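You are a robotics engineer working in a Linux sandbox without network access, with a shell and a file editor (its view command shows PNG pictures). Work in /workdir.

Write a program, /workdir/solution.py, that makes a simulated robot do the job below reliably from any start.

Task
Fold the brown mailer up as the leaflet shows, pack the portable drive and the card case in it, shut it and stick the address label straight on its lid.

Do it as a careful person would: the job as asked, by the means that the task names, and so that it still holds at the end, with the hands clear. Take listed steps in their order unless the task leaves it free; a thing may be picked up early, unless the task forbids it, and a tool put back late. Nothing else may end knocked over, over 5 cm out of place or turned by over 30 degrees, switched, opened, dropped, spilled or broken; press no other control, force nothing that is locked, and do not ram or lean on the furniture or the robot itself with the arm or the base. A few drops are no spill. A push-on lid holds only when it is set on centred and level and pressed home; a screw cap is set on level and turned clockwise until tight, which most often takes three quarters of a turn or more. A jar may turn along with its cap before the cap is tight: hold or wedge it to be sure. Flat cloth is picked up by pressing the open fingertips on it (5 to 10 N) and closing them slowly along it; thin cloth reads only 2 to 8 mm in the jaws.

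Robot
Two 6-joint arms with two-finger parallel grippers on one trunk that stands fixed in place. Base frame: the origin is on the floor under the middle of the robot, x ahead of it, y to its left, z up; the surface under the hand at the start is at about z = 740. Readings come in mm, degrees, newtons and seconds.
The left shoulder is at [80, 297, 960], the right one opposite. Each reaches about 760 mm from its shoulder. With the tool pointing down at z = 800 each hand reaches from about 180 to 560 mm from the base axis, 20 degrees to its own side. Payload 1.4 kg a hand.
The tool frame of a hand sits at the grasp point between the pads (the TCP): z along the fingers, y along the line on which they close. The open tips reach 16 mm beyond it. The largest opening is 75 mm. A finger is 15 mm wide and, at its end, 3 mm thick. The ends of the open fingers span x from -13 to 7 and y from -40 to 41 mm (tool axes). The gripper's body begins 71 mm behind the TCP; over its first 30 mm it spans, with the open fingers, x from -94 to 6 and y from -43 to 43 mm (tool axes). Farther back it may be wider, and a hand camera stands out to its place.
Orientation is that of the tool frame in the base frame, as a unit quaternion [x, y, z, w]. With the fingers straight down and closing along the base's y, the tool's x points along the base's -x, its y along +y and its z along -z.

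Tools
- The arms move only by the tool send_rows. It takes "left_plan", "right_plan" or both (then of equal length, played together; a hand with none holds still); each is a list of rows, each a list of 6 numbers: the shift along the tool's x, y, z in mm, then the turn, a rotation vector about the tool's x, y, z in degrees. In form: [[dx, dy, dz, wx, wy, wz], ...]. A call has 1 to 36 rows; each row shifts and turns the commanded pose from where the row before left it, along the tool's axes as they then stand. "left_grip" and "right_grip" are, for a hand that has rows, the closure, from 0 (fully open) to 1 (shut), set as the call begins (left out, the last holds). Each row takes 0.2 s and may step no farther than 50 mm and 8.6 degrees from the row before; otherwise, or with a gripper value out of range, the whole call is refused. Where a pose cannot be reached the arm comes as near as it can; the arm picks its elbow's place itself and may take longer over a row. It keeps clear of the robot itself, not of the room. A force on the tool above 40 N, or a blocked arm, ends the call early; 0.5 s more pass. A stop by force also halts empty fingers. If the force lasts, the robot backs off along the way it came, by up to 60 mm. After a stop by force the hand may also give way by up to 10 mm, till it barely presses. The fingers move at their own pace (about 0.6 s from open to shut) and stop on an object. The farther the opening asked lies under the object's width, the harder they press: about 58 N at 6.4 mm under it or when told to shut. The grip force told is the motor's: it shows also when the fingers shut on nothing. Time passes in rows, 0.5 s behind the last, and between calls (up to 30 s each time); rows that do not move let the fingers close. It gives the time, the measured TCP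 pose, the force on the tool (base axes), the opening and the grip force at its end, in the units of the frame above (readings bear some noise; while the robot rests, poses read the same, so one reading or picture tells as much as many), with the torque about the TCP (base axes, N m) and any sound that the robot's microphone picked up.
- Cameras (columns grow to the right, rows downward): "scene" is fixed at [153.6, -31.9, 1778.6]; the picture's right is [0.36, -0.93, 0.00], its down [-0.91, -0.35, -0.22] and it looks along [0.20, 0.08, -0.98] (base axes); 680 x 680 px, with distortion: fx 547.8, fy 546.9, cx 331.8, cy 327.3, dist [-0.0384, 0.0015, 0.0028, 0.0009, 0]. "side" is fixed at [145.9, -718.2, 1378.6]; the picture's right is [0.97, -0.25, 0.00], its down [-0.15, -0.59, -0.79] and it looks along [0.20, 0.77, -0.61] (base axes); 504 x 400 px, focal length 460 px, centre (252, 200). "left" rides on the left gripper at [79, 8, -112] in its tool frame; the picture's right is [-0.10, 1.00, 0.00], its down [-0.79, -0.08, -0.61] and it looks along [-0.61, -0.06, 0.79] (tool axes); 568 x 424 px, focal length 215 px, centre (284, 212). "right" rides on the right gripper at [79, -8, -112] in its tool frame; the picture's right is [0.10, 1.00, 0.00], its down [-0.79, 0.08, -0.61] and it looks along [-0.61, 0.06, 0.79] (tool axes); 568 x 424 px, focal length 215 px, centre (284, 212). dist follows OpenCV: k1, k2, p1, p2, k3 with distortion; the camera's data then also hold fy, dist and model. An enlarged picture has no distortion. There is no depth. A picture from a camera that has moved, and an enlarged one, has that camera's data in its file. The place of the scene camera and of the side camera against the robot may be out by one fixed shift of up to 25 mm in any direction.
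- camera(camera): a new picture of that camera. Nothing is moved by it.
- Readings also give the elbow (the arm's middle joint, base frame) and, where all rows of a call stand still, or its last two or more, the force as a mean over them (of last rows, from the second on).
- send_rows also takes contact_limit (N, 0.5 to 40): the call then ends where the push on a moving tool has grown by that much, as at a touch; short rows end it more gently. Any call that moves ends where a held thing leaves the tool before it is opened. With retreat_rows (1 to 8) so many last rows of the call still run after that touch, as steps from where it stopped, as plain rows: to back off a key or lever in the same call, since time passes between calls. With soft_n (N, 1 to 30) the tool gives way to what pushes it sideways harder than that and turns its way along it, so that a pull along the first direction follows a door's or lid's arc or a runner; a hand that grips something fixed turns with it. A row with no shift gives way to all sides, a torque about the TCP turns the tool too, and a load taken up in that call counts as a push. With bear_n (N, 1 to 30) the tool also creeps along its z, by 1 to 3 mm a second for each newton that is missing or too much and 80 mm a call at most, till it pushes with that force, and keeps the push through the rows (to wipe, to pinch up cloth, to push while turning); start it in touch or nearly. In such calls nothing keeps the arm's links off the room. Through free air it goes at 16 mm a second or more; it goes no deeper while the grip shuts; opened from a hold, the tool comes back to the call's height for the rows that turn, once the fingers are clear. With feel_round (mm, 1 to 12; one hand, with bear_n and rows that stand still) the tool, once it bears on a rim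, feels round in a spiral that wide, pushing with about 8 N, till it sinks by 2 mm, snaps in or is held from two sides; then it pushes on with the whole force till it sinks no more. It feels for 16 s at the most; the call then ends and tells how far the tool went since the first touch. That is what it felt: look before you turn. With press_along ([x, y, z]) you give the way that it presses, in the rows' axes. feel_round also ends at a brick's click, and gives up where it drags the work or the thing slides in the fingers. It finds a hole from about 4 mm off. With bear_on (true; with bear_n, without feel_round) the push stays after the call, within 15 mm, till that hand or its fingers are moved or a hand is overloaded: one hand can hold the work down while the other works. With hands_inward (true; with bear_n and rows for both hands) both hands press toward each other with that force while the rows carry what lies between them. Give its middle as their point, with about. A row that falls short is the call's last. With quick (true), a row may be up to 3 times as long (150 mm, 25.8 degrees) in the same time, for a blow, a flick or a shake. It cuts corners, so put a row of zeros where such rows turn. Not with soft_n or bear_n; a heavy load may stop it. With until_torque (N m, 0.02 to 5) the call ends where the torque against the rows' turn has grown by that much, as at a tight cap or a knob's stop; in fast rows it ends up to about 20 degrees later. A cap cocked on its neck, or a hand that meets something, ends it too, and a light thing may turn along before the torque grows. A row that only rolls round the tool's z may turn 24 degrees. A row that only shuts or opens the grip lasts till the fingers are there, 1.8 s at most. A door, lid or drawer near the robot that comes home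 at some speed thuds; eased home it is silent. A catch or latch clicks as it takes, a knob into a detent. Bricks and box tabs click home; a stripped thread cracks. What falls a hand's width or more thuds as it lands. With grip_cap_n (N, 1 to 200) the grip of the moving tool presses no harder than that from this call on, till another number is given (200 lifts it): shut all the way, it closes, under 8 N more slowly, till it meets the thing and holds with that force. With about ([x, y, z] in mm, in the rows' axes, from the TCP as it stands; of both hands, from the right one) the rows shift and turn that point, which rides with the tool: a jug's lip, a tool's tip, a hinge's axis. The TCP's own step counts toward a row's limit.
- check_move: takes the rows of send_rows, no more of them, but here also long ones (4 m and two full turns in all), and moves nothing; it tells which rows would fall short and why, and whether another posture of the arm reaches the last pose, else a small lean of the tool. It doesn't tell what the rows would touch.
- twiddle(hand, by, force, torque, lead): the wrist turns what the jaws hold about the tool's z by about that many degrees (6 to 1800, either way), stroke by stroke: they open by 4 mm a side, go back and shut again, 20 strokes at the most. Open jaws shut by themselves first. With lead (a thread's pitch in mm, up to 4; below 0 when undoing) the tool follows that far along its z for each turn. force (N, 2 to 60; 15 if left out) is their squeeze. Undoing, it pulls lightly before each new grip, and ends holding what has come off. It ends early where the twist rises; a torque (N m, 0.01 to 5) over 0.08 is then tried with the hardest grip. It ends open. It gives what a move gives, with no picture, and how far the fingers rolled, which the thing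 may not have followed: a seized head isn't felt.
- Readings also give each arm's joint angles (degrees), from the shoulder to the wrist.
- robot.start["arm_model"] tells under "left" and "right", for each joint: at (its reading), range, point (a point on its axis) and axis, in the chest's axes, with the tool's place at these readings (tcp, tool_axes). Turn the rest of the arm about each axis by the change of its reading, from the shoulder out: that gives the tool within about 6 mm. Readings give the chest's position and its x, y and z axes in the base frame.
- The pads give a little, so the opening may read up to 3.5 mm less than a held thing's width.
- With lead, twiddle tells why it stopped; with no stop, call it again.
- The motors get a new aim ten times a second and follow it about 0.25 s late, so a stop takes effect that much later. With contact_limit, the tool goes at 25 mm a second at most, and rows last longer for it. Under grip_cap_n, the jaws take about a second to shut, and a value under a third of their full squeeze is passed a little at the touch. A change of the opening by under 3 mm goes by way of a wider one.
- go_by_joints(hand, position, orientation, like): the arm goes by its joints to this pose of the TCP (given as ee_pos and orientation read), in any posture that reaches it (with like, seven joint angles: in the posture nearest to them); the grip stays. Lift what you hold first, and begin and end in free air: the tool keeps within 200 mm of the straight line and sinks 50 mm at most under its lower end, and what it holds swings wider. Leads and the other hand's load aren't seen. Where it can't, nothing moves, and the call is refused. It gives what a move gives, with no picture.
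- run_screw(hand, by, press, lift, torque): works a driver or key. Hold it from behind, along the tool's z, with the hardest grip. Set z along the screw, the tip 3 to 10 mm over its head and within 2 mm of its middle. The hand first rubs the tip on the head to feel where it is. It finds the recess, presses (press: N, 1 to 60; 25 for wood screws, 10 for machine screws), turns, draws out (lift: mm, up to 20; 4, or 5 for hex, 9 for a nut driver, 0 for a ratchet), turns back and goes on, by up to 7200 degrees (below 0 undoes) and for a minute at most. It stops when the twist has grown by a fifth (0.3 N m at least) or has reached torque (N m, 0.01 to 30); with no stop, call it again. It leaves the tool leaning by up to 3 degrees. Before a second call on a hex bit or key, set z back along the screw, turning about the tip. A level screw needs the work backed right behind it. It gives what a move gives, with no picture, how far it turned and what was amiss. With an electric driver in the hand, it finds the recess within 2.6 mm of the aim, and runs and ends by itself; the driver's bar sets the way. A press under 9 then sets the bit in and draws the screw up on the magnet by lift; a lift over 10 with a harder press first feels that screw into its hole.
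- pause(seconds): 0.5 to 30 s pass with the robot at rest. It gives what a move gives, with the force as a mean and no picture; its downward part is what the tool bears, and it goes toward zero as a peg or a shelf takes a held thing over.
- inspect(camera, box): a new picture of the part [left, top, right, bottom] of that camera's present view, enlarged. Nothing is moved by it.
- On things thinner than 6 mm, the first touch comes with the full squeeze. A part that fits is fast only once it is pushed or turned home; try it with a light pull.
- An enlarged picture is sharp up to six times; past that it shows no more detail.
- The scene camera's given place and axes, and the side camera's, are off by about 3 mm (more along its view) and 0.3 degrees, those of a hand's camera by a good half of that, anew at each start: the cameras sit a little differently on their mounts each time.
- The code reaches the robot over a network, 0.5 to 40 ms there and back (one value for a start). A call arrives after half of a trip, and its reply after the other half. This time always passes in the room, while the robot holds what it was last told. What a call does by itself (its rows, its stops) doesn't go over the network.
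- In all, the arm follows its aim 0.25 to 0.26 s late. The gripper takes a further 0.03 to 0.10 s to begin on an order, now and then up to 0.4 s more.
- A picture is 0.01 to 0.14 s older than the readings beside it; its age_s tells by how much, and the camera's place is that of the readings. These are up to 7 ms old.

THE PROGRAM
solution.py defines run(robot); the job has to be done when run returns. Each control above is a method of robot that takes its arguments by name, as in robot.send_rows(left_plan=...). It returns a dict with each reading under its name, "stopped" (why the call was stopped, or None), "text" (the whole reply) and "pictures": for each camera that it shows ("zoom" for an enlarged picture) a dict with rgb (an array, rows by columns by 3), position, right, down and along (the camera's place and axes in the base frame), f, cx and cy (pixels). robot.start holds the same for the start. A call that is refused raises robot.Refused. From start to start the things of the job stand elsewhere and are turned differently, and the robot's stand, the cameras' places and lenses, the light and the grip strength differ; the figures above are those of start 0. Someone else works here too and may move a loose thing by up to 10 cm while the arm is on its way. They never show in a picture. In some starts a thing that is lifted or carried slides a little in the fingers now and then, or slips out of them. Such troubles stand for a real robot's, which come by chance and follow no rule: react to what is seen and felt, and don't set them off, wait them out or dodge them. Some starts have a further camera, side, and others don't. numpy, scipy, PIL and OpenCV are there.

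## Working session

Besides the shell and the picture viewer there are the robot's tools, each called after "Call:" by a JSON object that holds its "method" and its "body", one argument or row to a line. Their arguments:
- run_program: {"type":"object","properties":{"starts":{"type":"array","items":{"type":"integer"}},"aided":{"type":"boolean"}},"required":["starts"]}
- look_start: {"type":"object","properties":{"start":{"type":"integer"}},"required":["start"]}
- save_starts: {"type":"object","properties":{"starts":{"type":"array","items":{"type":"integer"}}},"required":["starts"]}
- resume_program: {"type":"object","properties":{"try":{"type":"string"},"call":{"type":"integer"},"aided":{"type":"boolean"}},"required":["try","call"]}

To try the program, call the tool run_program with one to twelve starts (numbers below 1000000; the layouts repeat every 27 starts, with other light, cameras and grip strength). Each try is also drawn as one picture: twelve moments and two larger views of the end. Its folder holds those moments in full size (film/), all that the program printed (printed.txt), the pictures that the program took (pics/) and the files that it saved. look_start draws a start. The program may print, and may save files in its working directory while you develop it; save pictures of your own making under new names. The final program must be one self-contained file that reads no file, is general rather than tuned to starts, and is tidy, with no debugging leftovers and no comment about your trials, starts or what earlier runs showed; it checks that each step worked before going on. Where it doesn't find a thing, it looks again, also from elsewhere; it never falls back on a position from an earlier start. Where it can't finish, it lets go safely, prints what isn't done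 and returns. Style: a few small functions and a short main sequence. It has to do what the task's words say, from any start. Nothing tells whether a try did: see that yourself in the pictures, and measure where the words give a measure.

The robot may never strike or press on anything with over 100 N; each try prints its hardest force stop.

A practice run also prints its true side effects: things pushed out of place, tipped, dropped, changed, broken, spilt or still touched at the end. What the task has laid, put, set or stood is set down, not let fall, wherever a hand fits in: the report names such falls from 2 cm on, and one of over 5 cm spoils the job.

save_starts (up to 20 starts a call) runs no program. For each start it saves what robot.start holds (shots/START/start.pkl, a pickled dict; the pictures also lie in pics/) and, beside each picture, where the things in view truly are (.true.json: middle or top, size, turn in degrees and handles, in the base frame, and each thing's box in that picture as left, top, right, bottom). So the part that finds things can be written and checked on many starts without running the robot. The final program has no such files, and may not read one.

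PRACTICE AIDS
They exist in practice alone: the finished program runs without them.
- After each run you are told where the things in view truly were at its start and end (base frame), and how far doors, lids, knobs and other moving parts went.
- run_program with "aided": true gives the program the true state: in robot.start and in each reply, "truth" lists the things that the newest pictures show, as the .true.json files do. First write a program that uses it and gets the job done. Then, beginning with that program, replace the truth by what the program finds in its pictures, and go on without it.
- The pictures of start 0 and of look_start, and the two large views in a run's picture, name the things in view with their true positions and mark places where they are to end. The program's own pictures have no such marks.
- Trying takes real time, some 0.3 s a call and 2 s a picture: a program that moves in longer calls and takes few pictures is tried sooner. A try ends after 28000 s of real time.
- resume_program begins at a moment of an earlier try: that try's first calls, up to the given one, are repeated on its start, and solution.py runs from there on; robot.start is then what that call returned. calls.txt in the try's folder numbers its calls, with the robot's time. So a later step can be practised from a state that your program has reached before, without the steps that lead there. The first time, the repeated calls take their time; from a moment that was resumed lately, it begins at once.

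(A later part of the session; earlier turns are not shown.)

```bash
cd /workdir; cat dev/a_geom.py dev/b_see.py dev/c_arm.py
```

```text
"""Folds a roll-end mailer, packs it, shuts it and labels it. Units: mm, degrees, newtons."""
from itertools import accumulate, product

import cv2
import numpy as np
from scipy.linalg import block_diag
from scipy.spatial.transform import Rotation

# ---------------------------------------------------------------- frames

X, Y, Z = np.eye(3)
TABLE = 740.0
SIDE = {"left": 1, "right": -1}
HAND = {1: "left", -1: "right"}
DOWN = np.diag([-1.0, 1.0, -1.0])


def vec(*values):
    return np.array(values, float)


def unit(v):
    return v / np.maximum(np.linalg.norm(v, axis=-1, keepdims=True), 1e-9)


def sind(a):
    return np.sin(np.radians(a))


def cosd(a):
    return np.cos(np.radians(a))


def wrap(a, period=360.0):
    return (a + period / 2) % period - period / 2


def turn(vector):
    """Rotation matrix of a rotation vector."""
    return cv2.Rodrigues(np.radians(np.asarray(vector, float)))[0]


def turn_of(R):
    return np.degrees(Rotation.from_matrix(R[:3, :3]).as_rotvec())


def pose(p=(0, 0, 0), R=np.eye(3)):
    T = np.eye(4)
    T[:3, :3], T[:3, 3] = R, p
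    return T


def inv(T):
    return pose(-T[:3, :3].T @ T[:3, 3], T[:3, :3].T)


def apply(T, points):
    return np.asarray(points, float) @ T[:3, :3].T + T[:3, 3]


def about(point, vector):
    R = turn(vector)
    return pose(point - R @ point, R)


def on_table(x, y, heading):
    return pose((x, y, TABLE), turn(Z * heading))


def heading_of(T):
    return np.degrees(np.arctan2(T[1, 0], T[0, 0]))


# ---------------------------------------------------------------- the mailer's pattern
# Mailer frame: origin under the middle of the floor, x toward the lid, y to the left, z up.

HALF = 1.25
DEPTH, WIDTH, HEIGHT = 61.5, 98.3, 63.0
EAR, WING, LID = 95.0, 87.2, 120.0


def mirrored(half):
    return half + [(x, -y) for x, y in half[::-1]]


def pattern():
    """Each panel's parent, a point on its crease, the crease's axis and its outline when flat."""
    panels = {
        "floor": (None, (0, 0), X, mirrored([(-DEPTH, WIDTH), (DEPTH, WIDTH)])),
        "front": ("floor", (-DEPTH, 0), Y,
                  mirrored([(-113, 0.1), (-116, 7.5), (-123.7, 10.5), (-123.7, EAR), (-DEPTH, EAR)])),
        "back": ("floor", (DEPTH, 0), -Y, mirrored([(DEPTH, EAR), (124.6, EAR)])),
        "lid": ("back", (124.6, 0), -Y, mirrored([(124.6, WING), (244.6, WING)])),
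        "flap": ("lid", (244.6, 0), -Y,
                 mirrored([(244.6, 83), (279, 83), (287.5, 81.3), (294.6, 76.6), (299.3, 69.4), (301, 61)])),
    }
    ear = [(64.5, EAR), (64.5, 147.5), (68.3, 151.5), (106, 151.5), (119.5, 126), (121.7, EAR)]
    wing = [(127.5, WING), (128.6, 95), (133, 104.5), (140, 114), (150, 123), (162, 131.5), (178, 141.2),
            (218.6, 141.2), (238, WING)]

    def strip(*half):
        return list(half) + [(-x, y) for x, y in half[::-1]]

    sided = {
        "front ear": ("front", EAR, [(-x, y) for x, y in ear]),
        "back ear": ("back", EAR, ear),
        "wing": ("lid", WING, wing),
        "outer": ("floor", WIDTH, strip((61, WIDTH), (62.7, 104), (62.7, 161.3))),
        "top": ("outer", 161.3, strip((58.5, 161.3), (58.3, 168))),
        "inner": ("top", 168, strip((58.3, 168), (55.3, 228.3), (44, 228.3), (42, 231.5), (22, 231.5), (20, 228.3))),
    }
    for s in (1, -1):
        for name, (parent, crease, outline) in sided.items():
            panels[name, s] = (parent if parent in panels else (parent, s), (0, s * crease), s * X,
                               [(x, s * y) for x, y in outline])
    return {name: (parent, vec(*crease, HALF), axis, np.array([(x, y, HALF) for x, y in outline]))
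            for name, (parent, crease, axis, outline) in panels.items()}


PANELS = pattern()


def folded(angles):
    """Pose of each panel in the mailer frame for these crease angles."""
    poses = {None: np.eye(4)}
    for name, (parent, crease, axis, _) in PANELS.items():
        poses[name] = poses[parent] @ about(crease, axis * angles.get(name, 0.0))
    return poses


def inside(outline, points):
    a, b = outline[:, None, :2], np.roll(outline, 1, 0)[:, None, :2]
    x, y = points[:, 0], points[:, 1]
    spans = (a[..., 1] > y) != (b[..., 1] > y)
    cut = a[..., 0] + (y - a[..., 1]) * (b[..., 0] - a[..., 0]) / (b[..., 1] - a[..., 1] + 1e-12)
    return (spans & (x < cut)).sum(0) % 2 == 1


def rim_samples(outline, spacing=5.0):
    """Points along an outline, and the outward direction at each."""
    ahead = np.roll(outline, -1, 0)
    sense = np.sign(np.cross(outline, ahead)[:, 2].sum())
    points, outward = [], []
    for a, b in zip(outline, ahead):
        n = int(np.linalg.norm(b - a) / spacing)
        points += [a + (b - a) * (i + 0.5) / n for i in range(n)]
        outward += [sense * np.cross(unit(b - a), Z)] * n
    return np.array(points), np.array(outward)


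RIMS = {name: rim_samples(panel[3]) for name, panel in PANELS.items()}


def covered(poses, eye, points, before=np.inf, skip=None):
    """Which rays from the eye through the points meet a panel (with before: that far ahead of the point)."""
    hit = np.zeros(len(points), bool)
    reach = np.linalg.norm(points - eye, axis=1)
    for name, panel in PANELS.items():
        if name != skip:
            T = inv(poses[name])
            e, p = apply(T, eye), apply(T, points)
            t = (HALF - e[2]) / (p[:, 2] - e[2] + 1e-9)
            near = (t > 0) & (((1 - t) * reach > before) | np.isinf(before))
            hit |= near & inside(panel[3], e + t[:, None] * (p - e))
    return hit


# ---------------------------------------------------------------- pictures

class View:
    """A picture with its camera; self.T places the camera in the base frame."""

    def __init__(self, picture):
        self.rgb = picture["rgb"]
        axes = np.stack([picture["right"], picture["down"], picture["along"]], 1)
        self.T = pose(picture["position"], Rotation.from_matrix(axes).as_matrix())
        self.f = vec(picture["f"], picture.get("fy", picture["f"]))
        self.centre = vec(picture["cx"], picture["cy"]) - 0.5
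        self.dist = picture.get("dist", np.zeros(5))
        self.log = np.log(cv2.GaussianBlur(self.rgb.astype(np.float32), (0, 0), 0.7) + 6)
        self.warmth = self.log[..., 0] - self.log[..., 2]
        self.clear = np.ones(self.rgb.shape[:2], np.float32)

    def pixels(self, seen):
        """Pixels of points given in the camera's own frame."""
        x, y = (seen[..., i] / np.maximum(seen[..., 2], 1.0) for i in (0, 1))
        k1, k2, p1, p2, k3 = self.dist
        r = np.minimum(x * x + y * y, 2.0)
        gain = 1 + k1 * r + k2 * r ** 2 + k3 * r ** 3
        bent = [x * gain + 2 * p1 * x * y + p2 * (r + 2 * x * x), y * gain + p1 * (r + 2 * y * y) + 2 * p2 * x * y]
        return np.stack(bent, -1) * self.f + self.centre

    def project(self, points):
        return self.pixels(apply(inv(self.T), points))

    def hide(self, parts, margin):
        """Marks the pixels that these convex parts cover as not to be trusted."""
        for part in parts:
            seen = apply(inv(self.T), part)
            if (seen[:, 2] > 20).sum() > 2:
                hull = cv2.convexHull(np.clip(self.pixels(seen[seen[:, 2] > 20]), -5e3, 5e3).astype(np.int32))
                cv2.fillConvexPoly(self.clear, hull, 0)
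                cv2.polylines(self.clear, [hull], True, 0, 2 * margin)

    def sample(self, image, pixels):
        grid = np.clip(pixels, -1e4, 1e4).astype(np.float32)
        return cv2.remap(image, grid[..., 0], grid[..., 1], cv2.INTER_LINEAR, borderValue=0)


def outline_points(angles, eye):
    """The points of the mailer's outline as seen from the eye: (panel, points when flat, outward directions)."""
    poses, parts = folded(angles), []
    for name, (points, outward) in RIMS.items():
        T = poses[name]
        rays = unit(points - apply(inv(T), eye))
        across = unit(np.cross(rays, np.cross(Z, outward)))
        across *= np.sign(np.sum(across * outward, 1))[:, None]
        edge = points + HALF * np.sign(across[:, 2:]) * Z
        free = ~covered(poses, eye, apply(T, edge + 4 * across))
        free &= covered(poses, eye, apply(T, edge - 4 * across))
        if free.any():
            parts.append((name, edge[free], across[free]))
    return parts


def place_parts(parts, angles, offset=0.0):
    poses = folded(angles)
    return np.vstack([apply(poses[name], edge + offset * across) for name, edge, across in parts])


def find_edges(view, at, normal, span):
    """Along each normal: how far off the step from card to no card lies, and whether there is one."""
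    steps = np.arange(-span - 2, span + 2.01, 0.5)
    line = at[:, None] + steps[:, None] * normal[:, None]
    profile = view.sample(view.warmth, line)
    drop = profile[:, :-8] - profile[:, 8:]
    drop[(drop > 1.3)] = 0
    best = np.argmax(drop * (1 - 0.3 * np.abs(steps[4:-4]) / span), 1)
    rows = np.arange(len(at))[:, None]
    window = profile[rows, best[:, None] + np.arange(9)]
    slope = np.maximum(window[:, :-1] - window[:, 1:], 0) ** 2 + 1e-12
    shift = steps[best] + 0.25 + 0.5 * (slope @ np.arange(8)) / slope.sum(1)
    visible = view.sample(view.clear, line).min(1) > 0.99
    return shift, visible & (drop[rows[:, 0], best] > 0.2), visible


def fit_outline(views, model, prior, spans, start):
    """Fits model(x) -> (the mailer's pose in each camera, crease angles) to the outline; x has mean 0 and this prior.

    Returns x, its covariance and the share of the outline in view that was found where the model has it."""
    x, firmness = np.array(start, float), np.linalg.inv(prior)
    for span in spans:
        places, angles = model(x)
        matches, in_view = [], 0
        for view, T in zip(views, places):
            parts = outline_points(angles, inv(T)[:3, 3])
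            at = view.pixels(apply(T, place_parts(parts, angles)))
            normal = unit(view.pixels(apply(T, place_parts(parts, angles, 1.0))) - at)
            shift, good, visible = find_edges(view, at, normal, span)
            matches.append((view, parts, good, normal, np.sum(at * normal, 1) + shift))
            in_view += visible.sum()

        def misses(y):
            places, angles = model(y)
            return np.concatenate([(np.sum(v.pixels(apply(T, place_parts(parts, angles))) * normal, 1) - aim)[good]
                                   for (v, parts, good, normal, aim), T in zip(matches, places)])

        miss = misses(x)
        J = np.stack([(misses(x + 0.1 * d) - miss) / 0.1 for d in np.eye(len(x))], 1)
        step = np.zeros(len(x))
        for scale in (span / 2, span / 3, span / 4, span / 4):
            weight = 0.5 / (1 + ((miss + J @ step) / scale) ** 2) ** 2
            information = J.T @ (weight[:, None] * J) + firmness
            step = -np.linalg.solve(information, J.T @ (weight * miss) + firmness @ x)
        x = x + step
    return x, np.linalg.inv(information), np.sum(np.abs(miss + J @ step) < 1.2) / max(in_view, 20)


# ---------------------------------------------------------------- the arms

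WRIST = vec(44.1, 0, 166.3)
TIP = vec(0, 0, 16)
AXES = (2, 1, 1, 1, 0, 2)
STIFFNESS = vec(250, 450, 300, 18, 14, 7) * 1000 * np.radians(1) ** 2
LIMITS = np.array([(-140, 140), (-88, 118), (16, 175), (-88, 88), (-88, 88), (-118, 118)], float)


def hand(x, y, z, heading=0.0, lean_x=0.0, lean_y=0.0):
    """A tool pose by its fingertips' place, the heading of the fingers' broad side and the hand's lean."""
    R = turn((-lean_y, lean_x, 0)) @ turn(Z * heading) @ DOWN
    return pose(vec(x, y, z) - R @ TIP, R)


def hand_values(T):
    up = -T[:3, 2]
    lean = unit(up[:2]) * np.degrees(np.arccos(np.clip(up[2], -1, 1)))
    return vec(*apply(T, TIP), heading_of(turn((lean[1], -lean[0], 0)) @ T[:3, :3] @ DOWN), *lean)


def joints_for(s, T):
    """Joint angles (azimuth, shoulder, elbow, pitch, yaw, roll) that put hand s at the poses T."""
    wrist = T[:, :3, 3] - T[:, :3, :3] @ WRIST - vec(60, 300 * s, 960)
    azimuth = np.degrees(np.arctan2(wrist[:, 1], wrist[:, 0]))
    M = Rotation.from_euler("z", -azimuth[:, None], degrees=True).as_matrix() @ T[:, :3, :3]
    pitch = np.degrees(np.arctan2(M[:, 0, 2], M[:, 2, 2])) % 360
    yaw = -np.degrees(np.arcsin(np.clip(M[:, 1, 2], -1, 1)))
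    roll = np.degrees(np.arctan2(M[:, 1, 0], M[:, 1, 1]))
    out, up = np.hypot(wrist[:, 0], wrist[:, 1]) - 20 - 74 * sind(pitch), wrist[:, 2] - 74 * cosd(pitch)
    reach = np.hypot(out, up)
    bend = np.degrees(np.arccos(np.clip((reach ** 2 - 264 ** 2 - 252.25 ** 2) / (2 * 264 * 252.25), -1, 1)))
    shoulder = np.degrees(np.arctan2(out, up) - np.arctan2(252.25 * sind(bend), 264 + 252.25 * cosd(bend)))
    elbow = bend + 13.76 - np.maximum(reach - 516.25, 0)
    return np.stack([azimuth, shoulder, elbow, pitch - shoulder - bend - 13.76, yaw, roll], 1)


def joint_room(s, T):
    """How far the joints stay from their ends at each of the poses T."""
    q = joints_for(s, np.array(T))
    return np.minimum(q - LIMITS[:, 0], LIMITS[:, 1] - q).min(1)


def joint_frames(s, T):
    q = joints_for(s, T[None])[0]
    steps = [pose((60, 300 * s, 960), turn(Z * q[0])), pose(20 * X, turn(Y * q[1])),
             pose(264 * Z, turn(Y * (q[2] - 13.76))), pose(252.25 * Z, turn(Y * (q[3] + 13.76))),
             pose(74 * Z, turn(X * q[4])), pose(R=turn(Z * q[5]))]
    return list(accumulate(steps, np.matmul))


def twist(axis, point, centre):
    return np.r_[np.radians(np.cross(axis, centre - point)), axis]


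# What an arm's readings may miss: joint offsets, sag, shift and tilt of its mount, shift of its camera.
FAULT_MEAN = {s: np.zeros(19) for s in (1, -1)}
FAULT_SIGMA = np.r_[1, 1, 1, 2, 1.2, 1.5, 0.3, 0.3, 1, 0.5, 0.5, 7, 3, 3, 0.6, 0.8, 1.5, 1.5, 1.5]


def fault_effects(s, T, camera=False):
    """How each fault shifts and turns the tool (or its camera) about the TCP."""
    frames, tcp = joint_frames(s, T), T[:3, 3]
    weight = apply(T, (-54, 0, -126))
    joints = [twist(F[:3, axis], F[:3, 3], tcp) for F, axis in zip(frames, AXES)]
    sag = [j * (np.cross(F[:3, 3] - weight, Z) @ j[3:]) / 100 for F, j in zip(frames[1:], joints[1:])]
    tilt = [twist(axis, frames[0][:3, 3], tcp) for axis in (X, Y)]
    return np.vstack([joints, sag, np.eye(3, 6), tilt, np.c_[T[:3, :3].T * camera, np.zeros((3, 3))]]).T


def nudged(T, change, centre):
    return pose(change[:3]) @ about(centre, change[3:]) @ T


def give(s, T, force):
    """How far the command must lie beyond pose T (shift and turn) for the fingertips to push with this force."""
    joints = np.array([twist(F[:3, axis], F[:3, 3], apply(T, TIP)) for F, axis in zip(joint_frames(s, T), AXES)])
    return (joints[:, :3] @ force / STIFFNESS) @ joints


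def corners(x, y, z):
    return np.array(list(product(x, y, z)), float)


def hand_parts(s, opening):
    """Corner points, in the tool frame, of convex parts that together hold the hand; the last two are its camera."""
    sections = [(16, -6, 2.5), (-14, -32, 7), (-35, -50, 15), (-52, -95, 23), (-72, -95, 38)]
    parts = []
    for side in (1, -1):
        rings = [corners((6, x), (side * opening / 2, side * (opening / 2 + t)), [z]) for z, x, t in sections]
        parts += [np.vstack(rings[:3]), np.vstack(rings[2:])]
    return parts + [corners((-95, 6), (-50, 50), (-71, -101)), corners((-80, -8), (-36, 36), (-101, -200)),
                    corners((-10, 80), (-5 + 5 * s, 5 + 5 * s), (-125, -142)),
                    corners((72, 103), (8 * s - 14, 8 * s + 14), (-112, -144))]


def arm_parts(s, T, opening):
    links = [apply(F, corners((-r, r + wide), (-r, r), (-r, length + r)))
             for F, r, wide, length in zip(joint_frames(s, T)[1:], (45, 38, 34), (0, 0, 40), (264, 252, 74))]
    return [apply(T, part) for part in hand_parts(s, opening)] + links


CHEST = corners((-100, 150), (-400, 400), (860, 897))
SKIN = {s: np.vstack([(a + b) / 2 for part in hand_parts(s, 0)[4:] for a, b in product(part, part)]) for s in HAND}


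def room(s, poses):
    """The least of the joints' room (degrees) and a third of the hand's distance from the chest, at each pose."""
    poses = np.array(poses)
    skin = SKIN[s] @ poses[:, :3, :3].transpose(0, 2, 1) + poses[:, None, :3, 3]
    outside = np.maximum(skin - CHEST.max(0), CHEST.min(0) - skin).max(2).min(1)
    return np.minimum(joint_room(s, poses), outside / 3)


def within_reach(s, T, wanted=6.0):
    """T, leant forward or back about the fingertips by as little as the arm needs."""
    leans = np.array(sorted(range(-30, 31, 2), key=abs))
    poses = [about(apply(T, TIP), Y * lean) @ T for lean in leans]
    return poses[np.argmax(np.minimum(room(s, poses), wanted))]
```

```bash
cd /workdir; cat dev/d_rig.py dev/f_fold.py dev/z_dev.py dev/x3.py build.py
```

```text
# ---------------------------------------------------------------- the robot, and what it believes

class Stuck(Exception):
    """A step could not be brought to its end."""


FAULTS = {1: slice(0, 19), -1: slice(19, 38), "scene": slice(38, 44), "mailer": slice(44, 47)}


class Rig:
    """Moves the hands to true poses; keeps one Gaussian belief about the arms' faults, the scene camera's
    and the mailer's place, and refines it with every picture."""

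    def __init__(self, robot):
        self.robot, self.reply = robot, robot.start
        self.scene = View(robot.start["pictures"]["scene"])
        self.aim = {s: self.reading(s) for s in HAND}
        self.mean = np.r_[FAULT_MEAN[1], FAULT_MEAN[-1], np.zeros(9)]
        self.cov = np.diag(np.r_[FAULT_SIGMA, FAULT_SIGMA, 12, 12, 12, 0.3, 0.3, 0.3, 30, 30, 10] ** 2)
        self.angles = {name: 0.0 for name in PANELS if name != "floor"}

    @property
    def mailer(self):
        return on_table(*self.mean[FAULTS["mailer"]])

    def reading(self, s):
        quaternion = self.reply[HAND[s] + "_orientation"]
        return pose(self.reply[HAND[s] + "_ee_pos"], Rotation.from_quat(quaternion).as_matrix())

    def opening(self, s):
        return self.reply[HAND[s] + "_grip_width"]

    def corrected(self, s, T, sign=1):
        return nudged(T, sign * fault_effects(s, T) @ self.mean[FAULTS[s]], T[:3, 3])

    def where(self, s):
        return self.corrected(s, self.reading(s))

    def aimed(self, s):
        return self.corrected(s, self.aim[s])

    def at(self, s, x, y, z, heading=0.0, lean_x=0.0, lean_y=0.0):
        """A pose in the mailer's frame, given as for the left hand and mirrored for the right."""
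        return within_reach(s, self.mailer @ hand(x, s * y, z, s * heading, lean_x, s * lean_y))

    def row_poses(self, paths, step):
        """Poses, row by row, through each hand's waypoints; the hands pass their waypoints together."""
        last = {s: hand_values(self.aim[s]) for s in paths}
        poses = {s: [] for s in paths}
        for i in range(max(map(len, paths.values()))):
            goal = {s: hand_values(self.corrected(s, path[min(i, len(path) - 1)], -1)) for s, path in paths.items()}
            change = np.array([goal[s] - last[s] for s in paths])
            turning = np.hypot(change[:, 3], np.linalg.norm(change[:, 4:], axis=1)).max()
            n = int(max(np.linalg.norm(change[:, :3], axis=1).max() / step, turning / 6.5)) + 1
            for s in paths:
                poses[s] += [hand(*values) for values in np.linspace(last[s], goal[s], n + 1)[1:]]
            last = goal
        return poses

    def move(self, paths, step=40, grip=None, wait=0, **extra):
        """Takes each hand along its path in rows of this many mm, after setting its grip."""
        poses = self.row_poses(paths, step)
        for s in paths:
            poses[s] += [poses[s][-1]] * wait
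            if joint_room(s, poses[s]).min() < 0:
                raise Stuck(f"a pose lies beyond the {HAND[s]} arm's reach")
        for first in range(0, len(poses[s]), 36):
            orders = {}
            for s in paths:
                way = [self.aim[s]] + poses[s][first:first + 36]
                rows = [inv(a) @ b for a, b in zip(way, way[1:])]
                orders[HAND[s] + "_plan"] = [np.r_[row[:3, 3], turn_of(row)].tolist() for row in rows]
                self.aim[s] = way[-1]
                if grip is not None:
                    orders[HAND[s] + "_grip"] = float(grip)
            self.reply = self.robot.send_rows(**orders, **extra)
            if self.reply["stopped"] or "out of reach" in self.reply["text"]:
                self.aim.update({s: self.reading(s) for s in paths})
                raise Stuck(self.reply["stopped"] or "a hand fell short of its aim")

    def grip(self, s, closure, force=200):
        self.move({s: [self.aimed(s)]}, grip=closure, wait=5, grip_cap_n=force)

    def touch(self, s, T, start=7.0, lowest=-9.0):
        """Lowers the hand from above T till it bears on something. Returns T at the height of that touch."""
        for height in np.arange(start, lowest, -2.0):
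            self.move({s: [pose(height * Z) @ T]}, step=15)
            if self.reply[HAND[s] + "_wrist_force"][2] > 4.5:
                break
        return pose((self.where(s)[2, 3] - T[2, 3]) * Z) @ T

    def pushing(self, s, T, force):
        """The aim that presses the fingertips, held at T, with this force (mailer's axes, mirrored for the right)."""
        return nudged(T, give(s, T, self.mailer[:3, :3] @ (vec(1, s, 1) * force)), apply(T, TIP))

    def view(self, camera, centre=None, radius=300):
        """A new picture: of a hand's camera, or of the scene camera enlarged round a point."""
        if camera in HAND:
            view = View(self.robot.camera(camera=HAND[camera])["pictures"][HAND[camera]])
        else:
            centre = apply(self.mailer, (60, 0, 40)) if centre is None else centre
            half = radius * self.scene.f[0] / np.linalg.norm(centre - self.scene.T[:3, 3])
            middle = np.clip(self.scene.project(centre), half, np.array(self.scene.rgb.shape[1::-1]) - half)
            box = np.r_[middle - half, middle + half].round().astype(int).tolist()
            view = View(self.robot.inspect(camera="scene", box=box)["pictures"]["zoom"])
        view.camera, view.read = camera, view.T
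        view.centre_of_turn = (self.reading(camera) if camera in HAND else view.T)[:3, 3]
        view.effects = np.zeros((6, len(self.mean)))
        view.effects[:, FAULTS[camera]] = fault_effects(camera, self.reading(camera), True) if camera in HAND else np.eye(6)
        view.T = nudged(view.read, view.effects @ self.mean, view.centre_of_turn)
        for s in HAND:
            parts = arm_parts(s, self.where(s), self.opening(s))
            view.hide(parts[:6] if s == camera else parts, 5)
        view.hide([CHEST], 5)
        return view

    def look(self, cameras, moved=3.0, bent=(), guesses=({},)):
        """Fits the mailer to new pictures. It may have moved by so much, and the bent creases may be far off
        their last angle or one of the guesses. Returns the share of its outline that was found."""
        views = [self.view(camera) for camera in cameras]
        self.cov[FAULTS["mailer"], FAULTS["mailer"]] += np.diag([moved, moved, moved / 3]) ** 2
        H = np.vstack([view.effects for view in views] + [np.eye(len(self.mean))[FAULTS["mailer"]]])
        play = [vec(0.8, 0.8, 0.8, 0.35, 0.35, 0.25) * (1 if c in HAND else 0.05) for c in cameras]
        spread = H @ self.cov @ H.T + np.diag(np.r_[np.concatenate(play), 0, 0, 0] ** 2)
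        prior = block_diag(spread, np.diag([12.0 if name in bent else 1.0 for name in self.angles]) ** 2)
        expected, n = H @ self.mean, len(H)
        fits = []
        for guess in guesses:
            angles = {**self.angles, **guess}

            def model(x):
                z = expected + x[:n]
                places = [inv(nudged(v.read, z[6 * i:6 * i + 6], v.centre_of_turn)) @ on_table(*z[-3:])
                          for i, v in enumerate(views)]
                return places, {name: angle + change for (name, angle), change in zip(angles.items(), x[n:])}

            x, cov, share = fit_outline(views, model, prior, (20, 12, 7, 4, 2.5, 2), np.zeros(len(prior)))
            fits.append((share, x[:n], cov[:n, :n], model(x)[1]))
        share, x, cov, angles = max(fits, key=lambda fit: fit[0])
        if share > 0.5:
            gain = self.cov @ H.T @ np.linalg.inv(spread)
            self.mean, self.cov = self.mean + gain @ x, self.cov - gain @ (spread - cov) @ gain.T
            self.angles = angles
        for view in views:
            view.T = nudged(view.read, view.effects @ self.mean, view.centre_of_turn)
        self.views = views
        return share


# ---------------------------------------------------------------- folding

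READY = (-20, 230, 130, -60, 0, 10)
PRESS = 20.0


def go(rig, s, *places, **options):
    rig.move({s: [rig.at(s, *place) for place in places]}, **options)


def raised(T, height):
    return pose(height * Z) @ T


def hold_down(rig, s, x, y, *lean, grip=1.0, force=PRESS):
    """Pins the card to the table with the fingertips; returns the pose in which they touch it."""
    go(rig, s, (x, y, 70, *lean), (x, y, 25, *lean), grip=grip)
    T = rig.touch(s, rig.at(s, x, y, 3, *lean))
    rig.move({s: [rig.pushing(s, T, -force * Z)]}, step=12)
    return T


def let_up(rig, s, pin):
    rig.move({s: [pin, raised(pin, 12)]}, step=10)
    rig.move({s: [raised(pin, 70)]})


def scoop(rig, s, pin, x, crease, edge, lean_x, push):
    """Bends a flat flap up: one pad slides along the table to its edge, pushes on it and takes it along."""
    length = edge - crease

    def pad(angle, out=0.0, up=0.0):
        place = (x, crease + length * cosd(angle) + out, length * sind(angle) + up)
        return rig.at(s, *place, 0, lean_x, 14) @ pose((0, -15 * s, 0))

    rig.move({s: [pad(0, 6, 100), pad(0, 6, 20)]}, grip=0.6)
    level = (rig.touch(s, pad(0, 6, 2)) - pad(0, 6))[2, 3]
    counter = {-s: [rig.pushing(-s, pin, (0, -push / 2, -PRESS))]}
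    rig.move({s: [rig.pushing(s, pad(0, 0, level), (0, -push, -8))], **counter}, step=8)
    rig.move({s: [rig.pushing(s, pad(0, 0, level + 4), (0, -push, 0))]}, step=1.5)
    rig.move({s: [rig.pushing(s, pad(a, 0, level), (0, -push, 2 - a / 12)) for a in (10, 20, 30, 40, 50)]}, step=3.5)
    rig.move({s: [pad(50), pad(40, 20), pad(40, 30, 50)], -s: [rig.pushing(-s, pin, -PRESS * Z)]}, step=15)


def wing_pinch(rig, s, tipped, back, wing, swivel):
    """The pose that holds a wing at these angles; the pads swivel on it, so that the arm can follow."""
    T = about(vec(-DEPTH, 0, HALF), -Y * tipped) @ folded({"back": back, ("wing", s): wing})["wing", s]
    return rig.mailer @ T @ pose((197, 117 * s, HALF), turn(Z * swivel * s) @ turn(-X * 90 * s) @ DOWN)


def carry_wing(rig, s, *stages, step=14):
    rig.move({s: [wing_pinch(rig, s, *stage) for stage in stages]}, step=step)


def pinch_wing(rig, s):
    T = wing_pinch(rig, s, 0, 0, 38, 22) @ pose((0, -7 * s, 0))
    beside = pose(rig.mailer[:3, 1] * 50 * s) @ T
    rig.move({s: [raised(beside, 60), beside]}, grip=0.6)
    rig.move({s: [T]}, step=10)
    rig.grip(s, 1, force=15)


def leave_wing(rig, s):
    rig.grip(s, 0.6)
    rig.move({s: [rig.aimed(s) @ pose((0, 0, -60))]}, step=20)


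# ================================================================ development harness
import pickle, os, glob, time, traceback
np.set_printoptions(precision=1, suppress=True, linewidth=200)
SHORT={'front wall':'front','back wall':'back','lid':'lid','tuck flap':'flap'}
for _s,_n in ((1,'left '),(-1,'right ')):
    SHORT.update({_n+'front ear':('front ear',_s),_n+'back ear':('back ear',_s),_n+'lid wing':('wing',_s),_n+'outer wall':('outer',_s),_n+'wall top':('top',_s),_n+'inner wall':('inner',_s)})
def nm(k): return k if isinstance(k,str) else ''.join(w[0] for w in k[0].split())+('L' if k[1]>0 else 'R')
class Counter:
    def __init__(s,robot,n=0): s.r=robot; s.n=n; s.start=robot.start; s.Refused=robot.Refused; s.truth={}; s.fresh={}; s.log=[]
    def __getattr__(s,name):
        f=getattr(s.r,name)
        def call(**kw):
            r=f(**kw); s.n+=1
            for l in r.get('text','').split('\n'):
                if name not in ('camera','inspect') and not l.startswith(('time_s','left_','right_','chest','left joints allow','right joints allow','truth')) and 'mean' not in l and l.strip(): print('  TXT',s.n,l[:250])
            if r.get('pictures'):
                for t in r.get('truth',[]): s.truth[t['name']]=t; s.fresh[t['name']]=t
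            return r
        return call
def true_angles(d): return {SHORT[k[13:]]:t['now'] for k,t in d.items() if k[13:] in SHORT and 'now' in t}
def report(rig,tag='',share=None):
    R=rig.robot; ta=true_angles(R.fresh); m=R.fresh.get('brown mailer'); R.fresh={}
    keys=[k for k in rig.angles if abs(rig.angles[k])>3 or abs(ta.get(k,0))>3]
    print(R.n,tag,'' if share is None else 'q%.2f'%share,'box',rig.mean[44:47],'' if not m else 'true %.0f %.0f %.0f %.0f t%s'%(*m['centre'],wrap(m['yaw']+90,180),m['tilt']),' '.join('%s=%.0f/%s'%(nm(k),rig.angles[k],'%.0f'%ta[k] if k in ta else '?') for k in keys))
    return ta
def overlay(rig,v,scale=1):
    im=v.rgb[...,::-1].astype(np.float32); im=np.clip(im*110/im.mean(),0,255).astype(np.uint8); raw=im.copy()
    poses=folded(rig.angles); T=inv(v.T)@rig.mailer
    for n,p in PANELS.items():
        P=apply(T@poses[n],p[3])
        if P[:,2].min()>10: cv2.polylines(im,[(np.clip(v.pixels(P),-5000,5000)*16).astype(np.int32)],True,(0,255,0),1,cv2.LINE_AA,4)
    cs,_=cv2.findContours((v.clear<.5).astype(np.uint8),cv2.RETR_LIST,cv2.CHAIN_APPROX_SIMPLE); cv2.drawContours(im,cs,-1,(0,0,255),1)
    return raw,im
_look=Rig.look
def dev_look(rig,cameras,*a,tag='look',**kw):
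    before=(rig.mean.copy(),rig.cov.copy(),dict(rig.angles))
    share=_look(rig,cameras,*a,**kw); fresh=dict(rig.robot.fresh); ta=report(rig,tag+str(list(cameras)),share)
    for v in rig.views:
        raw,im=overlay(rig,v); cv2.imwrite('o%03d_%s.jpg'%(rig.robot.n,v.camera),im); cv2.imwrite('r%03d_%s.jpg'%(rig.robot.n,v.camera),raw)
    if globals().get('CHEAT'): rig.angles.update(ta)
    return share
Rig.look=dev_look
def peek(rig,tag='',cams=('side',),radius=260):
    """picture + truth only"""
    R=rig.robot
    for c in cams:
        if c=='side': im=R.camera(camera='side')['pictures']['side']['rgb']
        elif c=='sidez':
            v=View(pickle.load(open('/workdir/shots/%d/start.pkl'%START,'rb'))['pictures']['side']); C=apply(rig.mailer,(30,0,70)); m=v.project(C); h=radius*v.f[0]/np.linalg.norm(C-v.T[:3,3])
            im=R.inspect(camera='side',box=[max(0,int(m[0]-h)),max(0,int(m[1]-h*.8)),min(504,int(m[0]+h)),min(400,int(m[1]+h*.8))])['pictures']['zoom']['rgb']
        else: im=rig.view(c,radius=radius).rgb
        im=im[...,::-1].astype(np.float32); cv2.imwrite('r%03d_%s.jpg'%(R.n,c),np.clip(im*110/im.mean(),0,255).astype(np.uint8))
    ta=report(rig,tag); rig.angles.update(ta)
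def say(rig,s,tag=''):
    v=hand_values(inv(rig.mailer)@rig.where(s))*[1,s,1,s,1,s]; a=hand_values(inv(rig.mailer)@rig.aimed(s))*[1,s,1,s,1,s]
    print(rig.robot.n,tag,HAND[s][0],'at',v,'lag',a-v,'F',np.array(rig.reply[HAND[s]+'_wrist_force']),'w',rig.opening(s))
def ck(rig,name):
    d={k:v for k,v in rig.__dict__.items() if k not in ('robot','views')}; d['n']=rig.robot.n; d['truth']=rig.robot.truth; d['scene']={k:v for k,v in rig.scene.__dict__.items() if k not in ('log','warmth','clear')}
    pickle.dump(d,open('ck_%s.pkl'%name,'wb')); print('CK',name,rig.robot.n)
def load_rig(robot):
    if not RESUME:
        rig=Rig(Counter(robot)); rig.robot.truth={t['name']:t for t in robot.start.get('truth',[])}; return rig
    d=pickle.load(open(RESUME,'rb')); rig=Rig.__new__(Rig); rig.robot=Counter(robot,d.pop('n')); rig.robot.truth=d.pop('truth'); rig.__dict__.update(d); rig.scene=View.__new__(View); rig.scene.__dict__.update(d['scene']); return rig
def setup(rig):
    m=rig.robot.truth['brown mailer']; rig.mean[44:47]=m['centre'][0]+3,m['centre'][1]-3,m['yaw']+91
    rig.cov[44:47,44:47]=np.diag([8,8,2.])**2
    rig.move({s:[rig.at(s,*READY)] for s in HAND},grip=1)
    rig.look(['scene'])
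    for s in HAND:
        for v in ((-20,120,120,-90,0,25),(70,70,100,0,-25,0),(-10,10,90,-45,0,0),(30,60,90,50,0,10)):
            go(rig,s,v); rig.look([s],moved=0)
        go(rig,s,READY)
    print(rig.mean[:19],rig.mean[19:38],rig.mean[38:44],sep='\n')
def closeup(rig,s,tag,box):
    R=rig.robot; im=R.inspect(camera=HAND[s],box=box)['pictures']['zoom']['rgb'][...,::-1].astype(np.float32)
    cv2.imwrite('r%03d_%s.jpg'%(R.n,tag),np.clip(im*110/im.mean(),0,255).astype(np.uint8)); rig.angles.update(report(rig,tag))
def tr(rig,s,tag,cam=None):
    if globals().get('MOCK'): return
    v=hand_values(inv(rig.mailer)@rig.where(s))*[1,s,1,s,1,s]
    peek(rig,'%s %s F%s'%(tag,v.round().astype(int),np.array(rig.reply[HAND[s]+'_wrist_force']).round().astype(int)),[cam or s])
def behind(rig,s,t,r,v,ly=45,n=0):
    return rig.pushing(s,rig.at(s,DEPTH+r*cosd(t),v,r*sind(t),0,min(t/5-8,8),ly),(-n*sind(t),0,n*cosd(t)))
def run(robot):
    rig=load_rig(robot); s=1
    pin=hold_down(rig,-s,-95,30,-90,0,15,force=16)
    pinch_wing(rig,s)
    carry_wing(rig,s,(10,0,36,20),(30,0,33,10),(62,0,30,-10)); tr(rig,s,'tip','side')
    carry_wing(rig,s,(45,0,32,4),(28,0,35,16),step=20); let_up(rig,-s,pin)
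    carry_wing(rig,s,(14,0,36,16),(0,3,38,16),step=20)
    rig.look([-s,'scene'],moved=8,bent=['front','back','lid',('wing',s)],guesses=({'front':25,'back':3,('wing',s):36},)); ck(rig,'tipped')
    pin=hold_down(rig,-s,0,50,-90,-18,25,force=18)
    UP=((0,15,34,15),(0,30,32,8),(0,45,28,-2),(0,60,22,-15),(0,75,12,-27),(0,90,0,-37),(0,105,-10,-38))
    carry_wing(rig,s,*UP); tr(rig,s,'up','side')
    carry_wing(rig,s,(0,85,0,-35),(0,65,5,-22),(0,50,10,-10),step=20); leave_wing(rig,s); let_up(rig,-s,pin)
    rig.look([s,-s,'scene'],bent=['back','lid',('wing',s)],guesses=({'back':45,('wing',s):10},)); ck(rig,'back1')
    pin=hold_down(rig,-s,0,185,-90,0,35,grip=0)
    rig.move({s:[behind(rig,s,22,135,190,57),behind(rig,s,22,135,68,57)]},grip=1); tr(rig,s,'under','side')
    for w in ((50,128,68,55),(70,114,66,50),(90,98,65,45),(105,80,63,45),(120,62,62,45,3),(135,52,60,42,5),(150,52,60,40,9),(165,52,60,38,12),(175,52,60,38,12)):
        rig.move({s:[behind(rig,s,*w)]},step=8); tr(rig,s,str(w[0]),'side')
    rig.move({s:[behind(rig,s,t,r,60) for t,r in ((150,52),(120,55),(90,65),(60,75))]},step=10); rig.move({s:[behind(rig,s,60,75,200)]})
    let_up(rig,-s,pin)
    rig.look([s,-s,'scene'],bent=['back','lid',('back ear',1),('back ear',-1)],guesses=({'back':82},)); ck(rig,'back2')
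    peek(rig,'end',['sidez'])
"""build.py exp [try ck]: development build; build.py final: the program alone"""
import sys,glob,pickle,re
core=''.join(open(f).read() for f in sorted(glob.glob('/workdir/dev/[a-h]_*.py')))
if sys.argv[1]=='final': open('/workdir/solution.py','w').write(core)
else:
    res=None; start=10
    if len(sys.argv)>3:
        d=glob.glob('/workdir/runs/%03d_*%s'%(int(sys.argv[2].split(':')[0]),(sys.argv[2].split(':')+[''])[1]))[0]; res=f'{d}/ck_{sys.argv[3]}.pkl'; start=int(re.search(r'start(\d+)',d).group(1))
        print('resume',d.split('/')[-1],pickle.load(open(res[:-4]+'.n','rb')) if False else [l for l in open(d+'/printed.txt') if l.startswith('CK '+sys.argv[3]+' ')])
    elif len(sys.argv)>2: start=int(sys.argv[2])
    open('/workdir/solution.py','w').write(core+f'\nRESUME={res!r}\nSTART={start}\nFROM={(sys.argv[3] if res else None)!r}\n'+open('/workdir/dev/z_dev.py').read()+open(f'/workdir/dev/{sys.argv[1]}.py').read())
```

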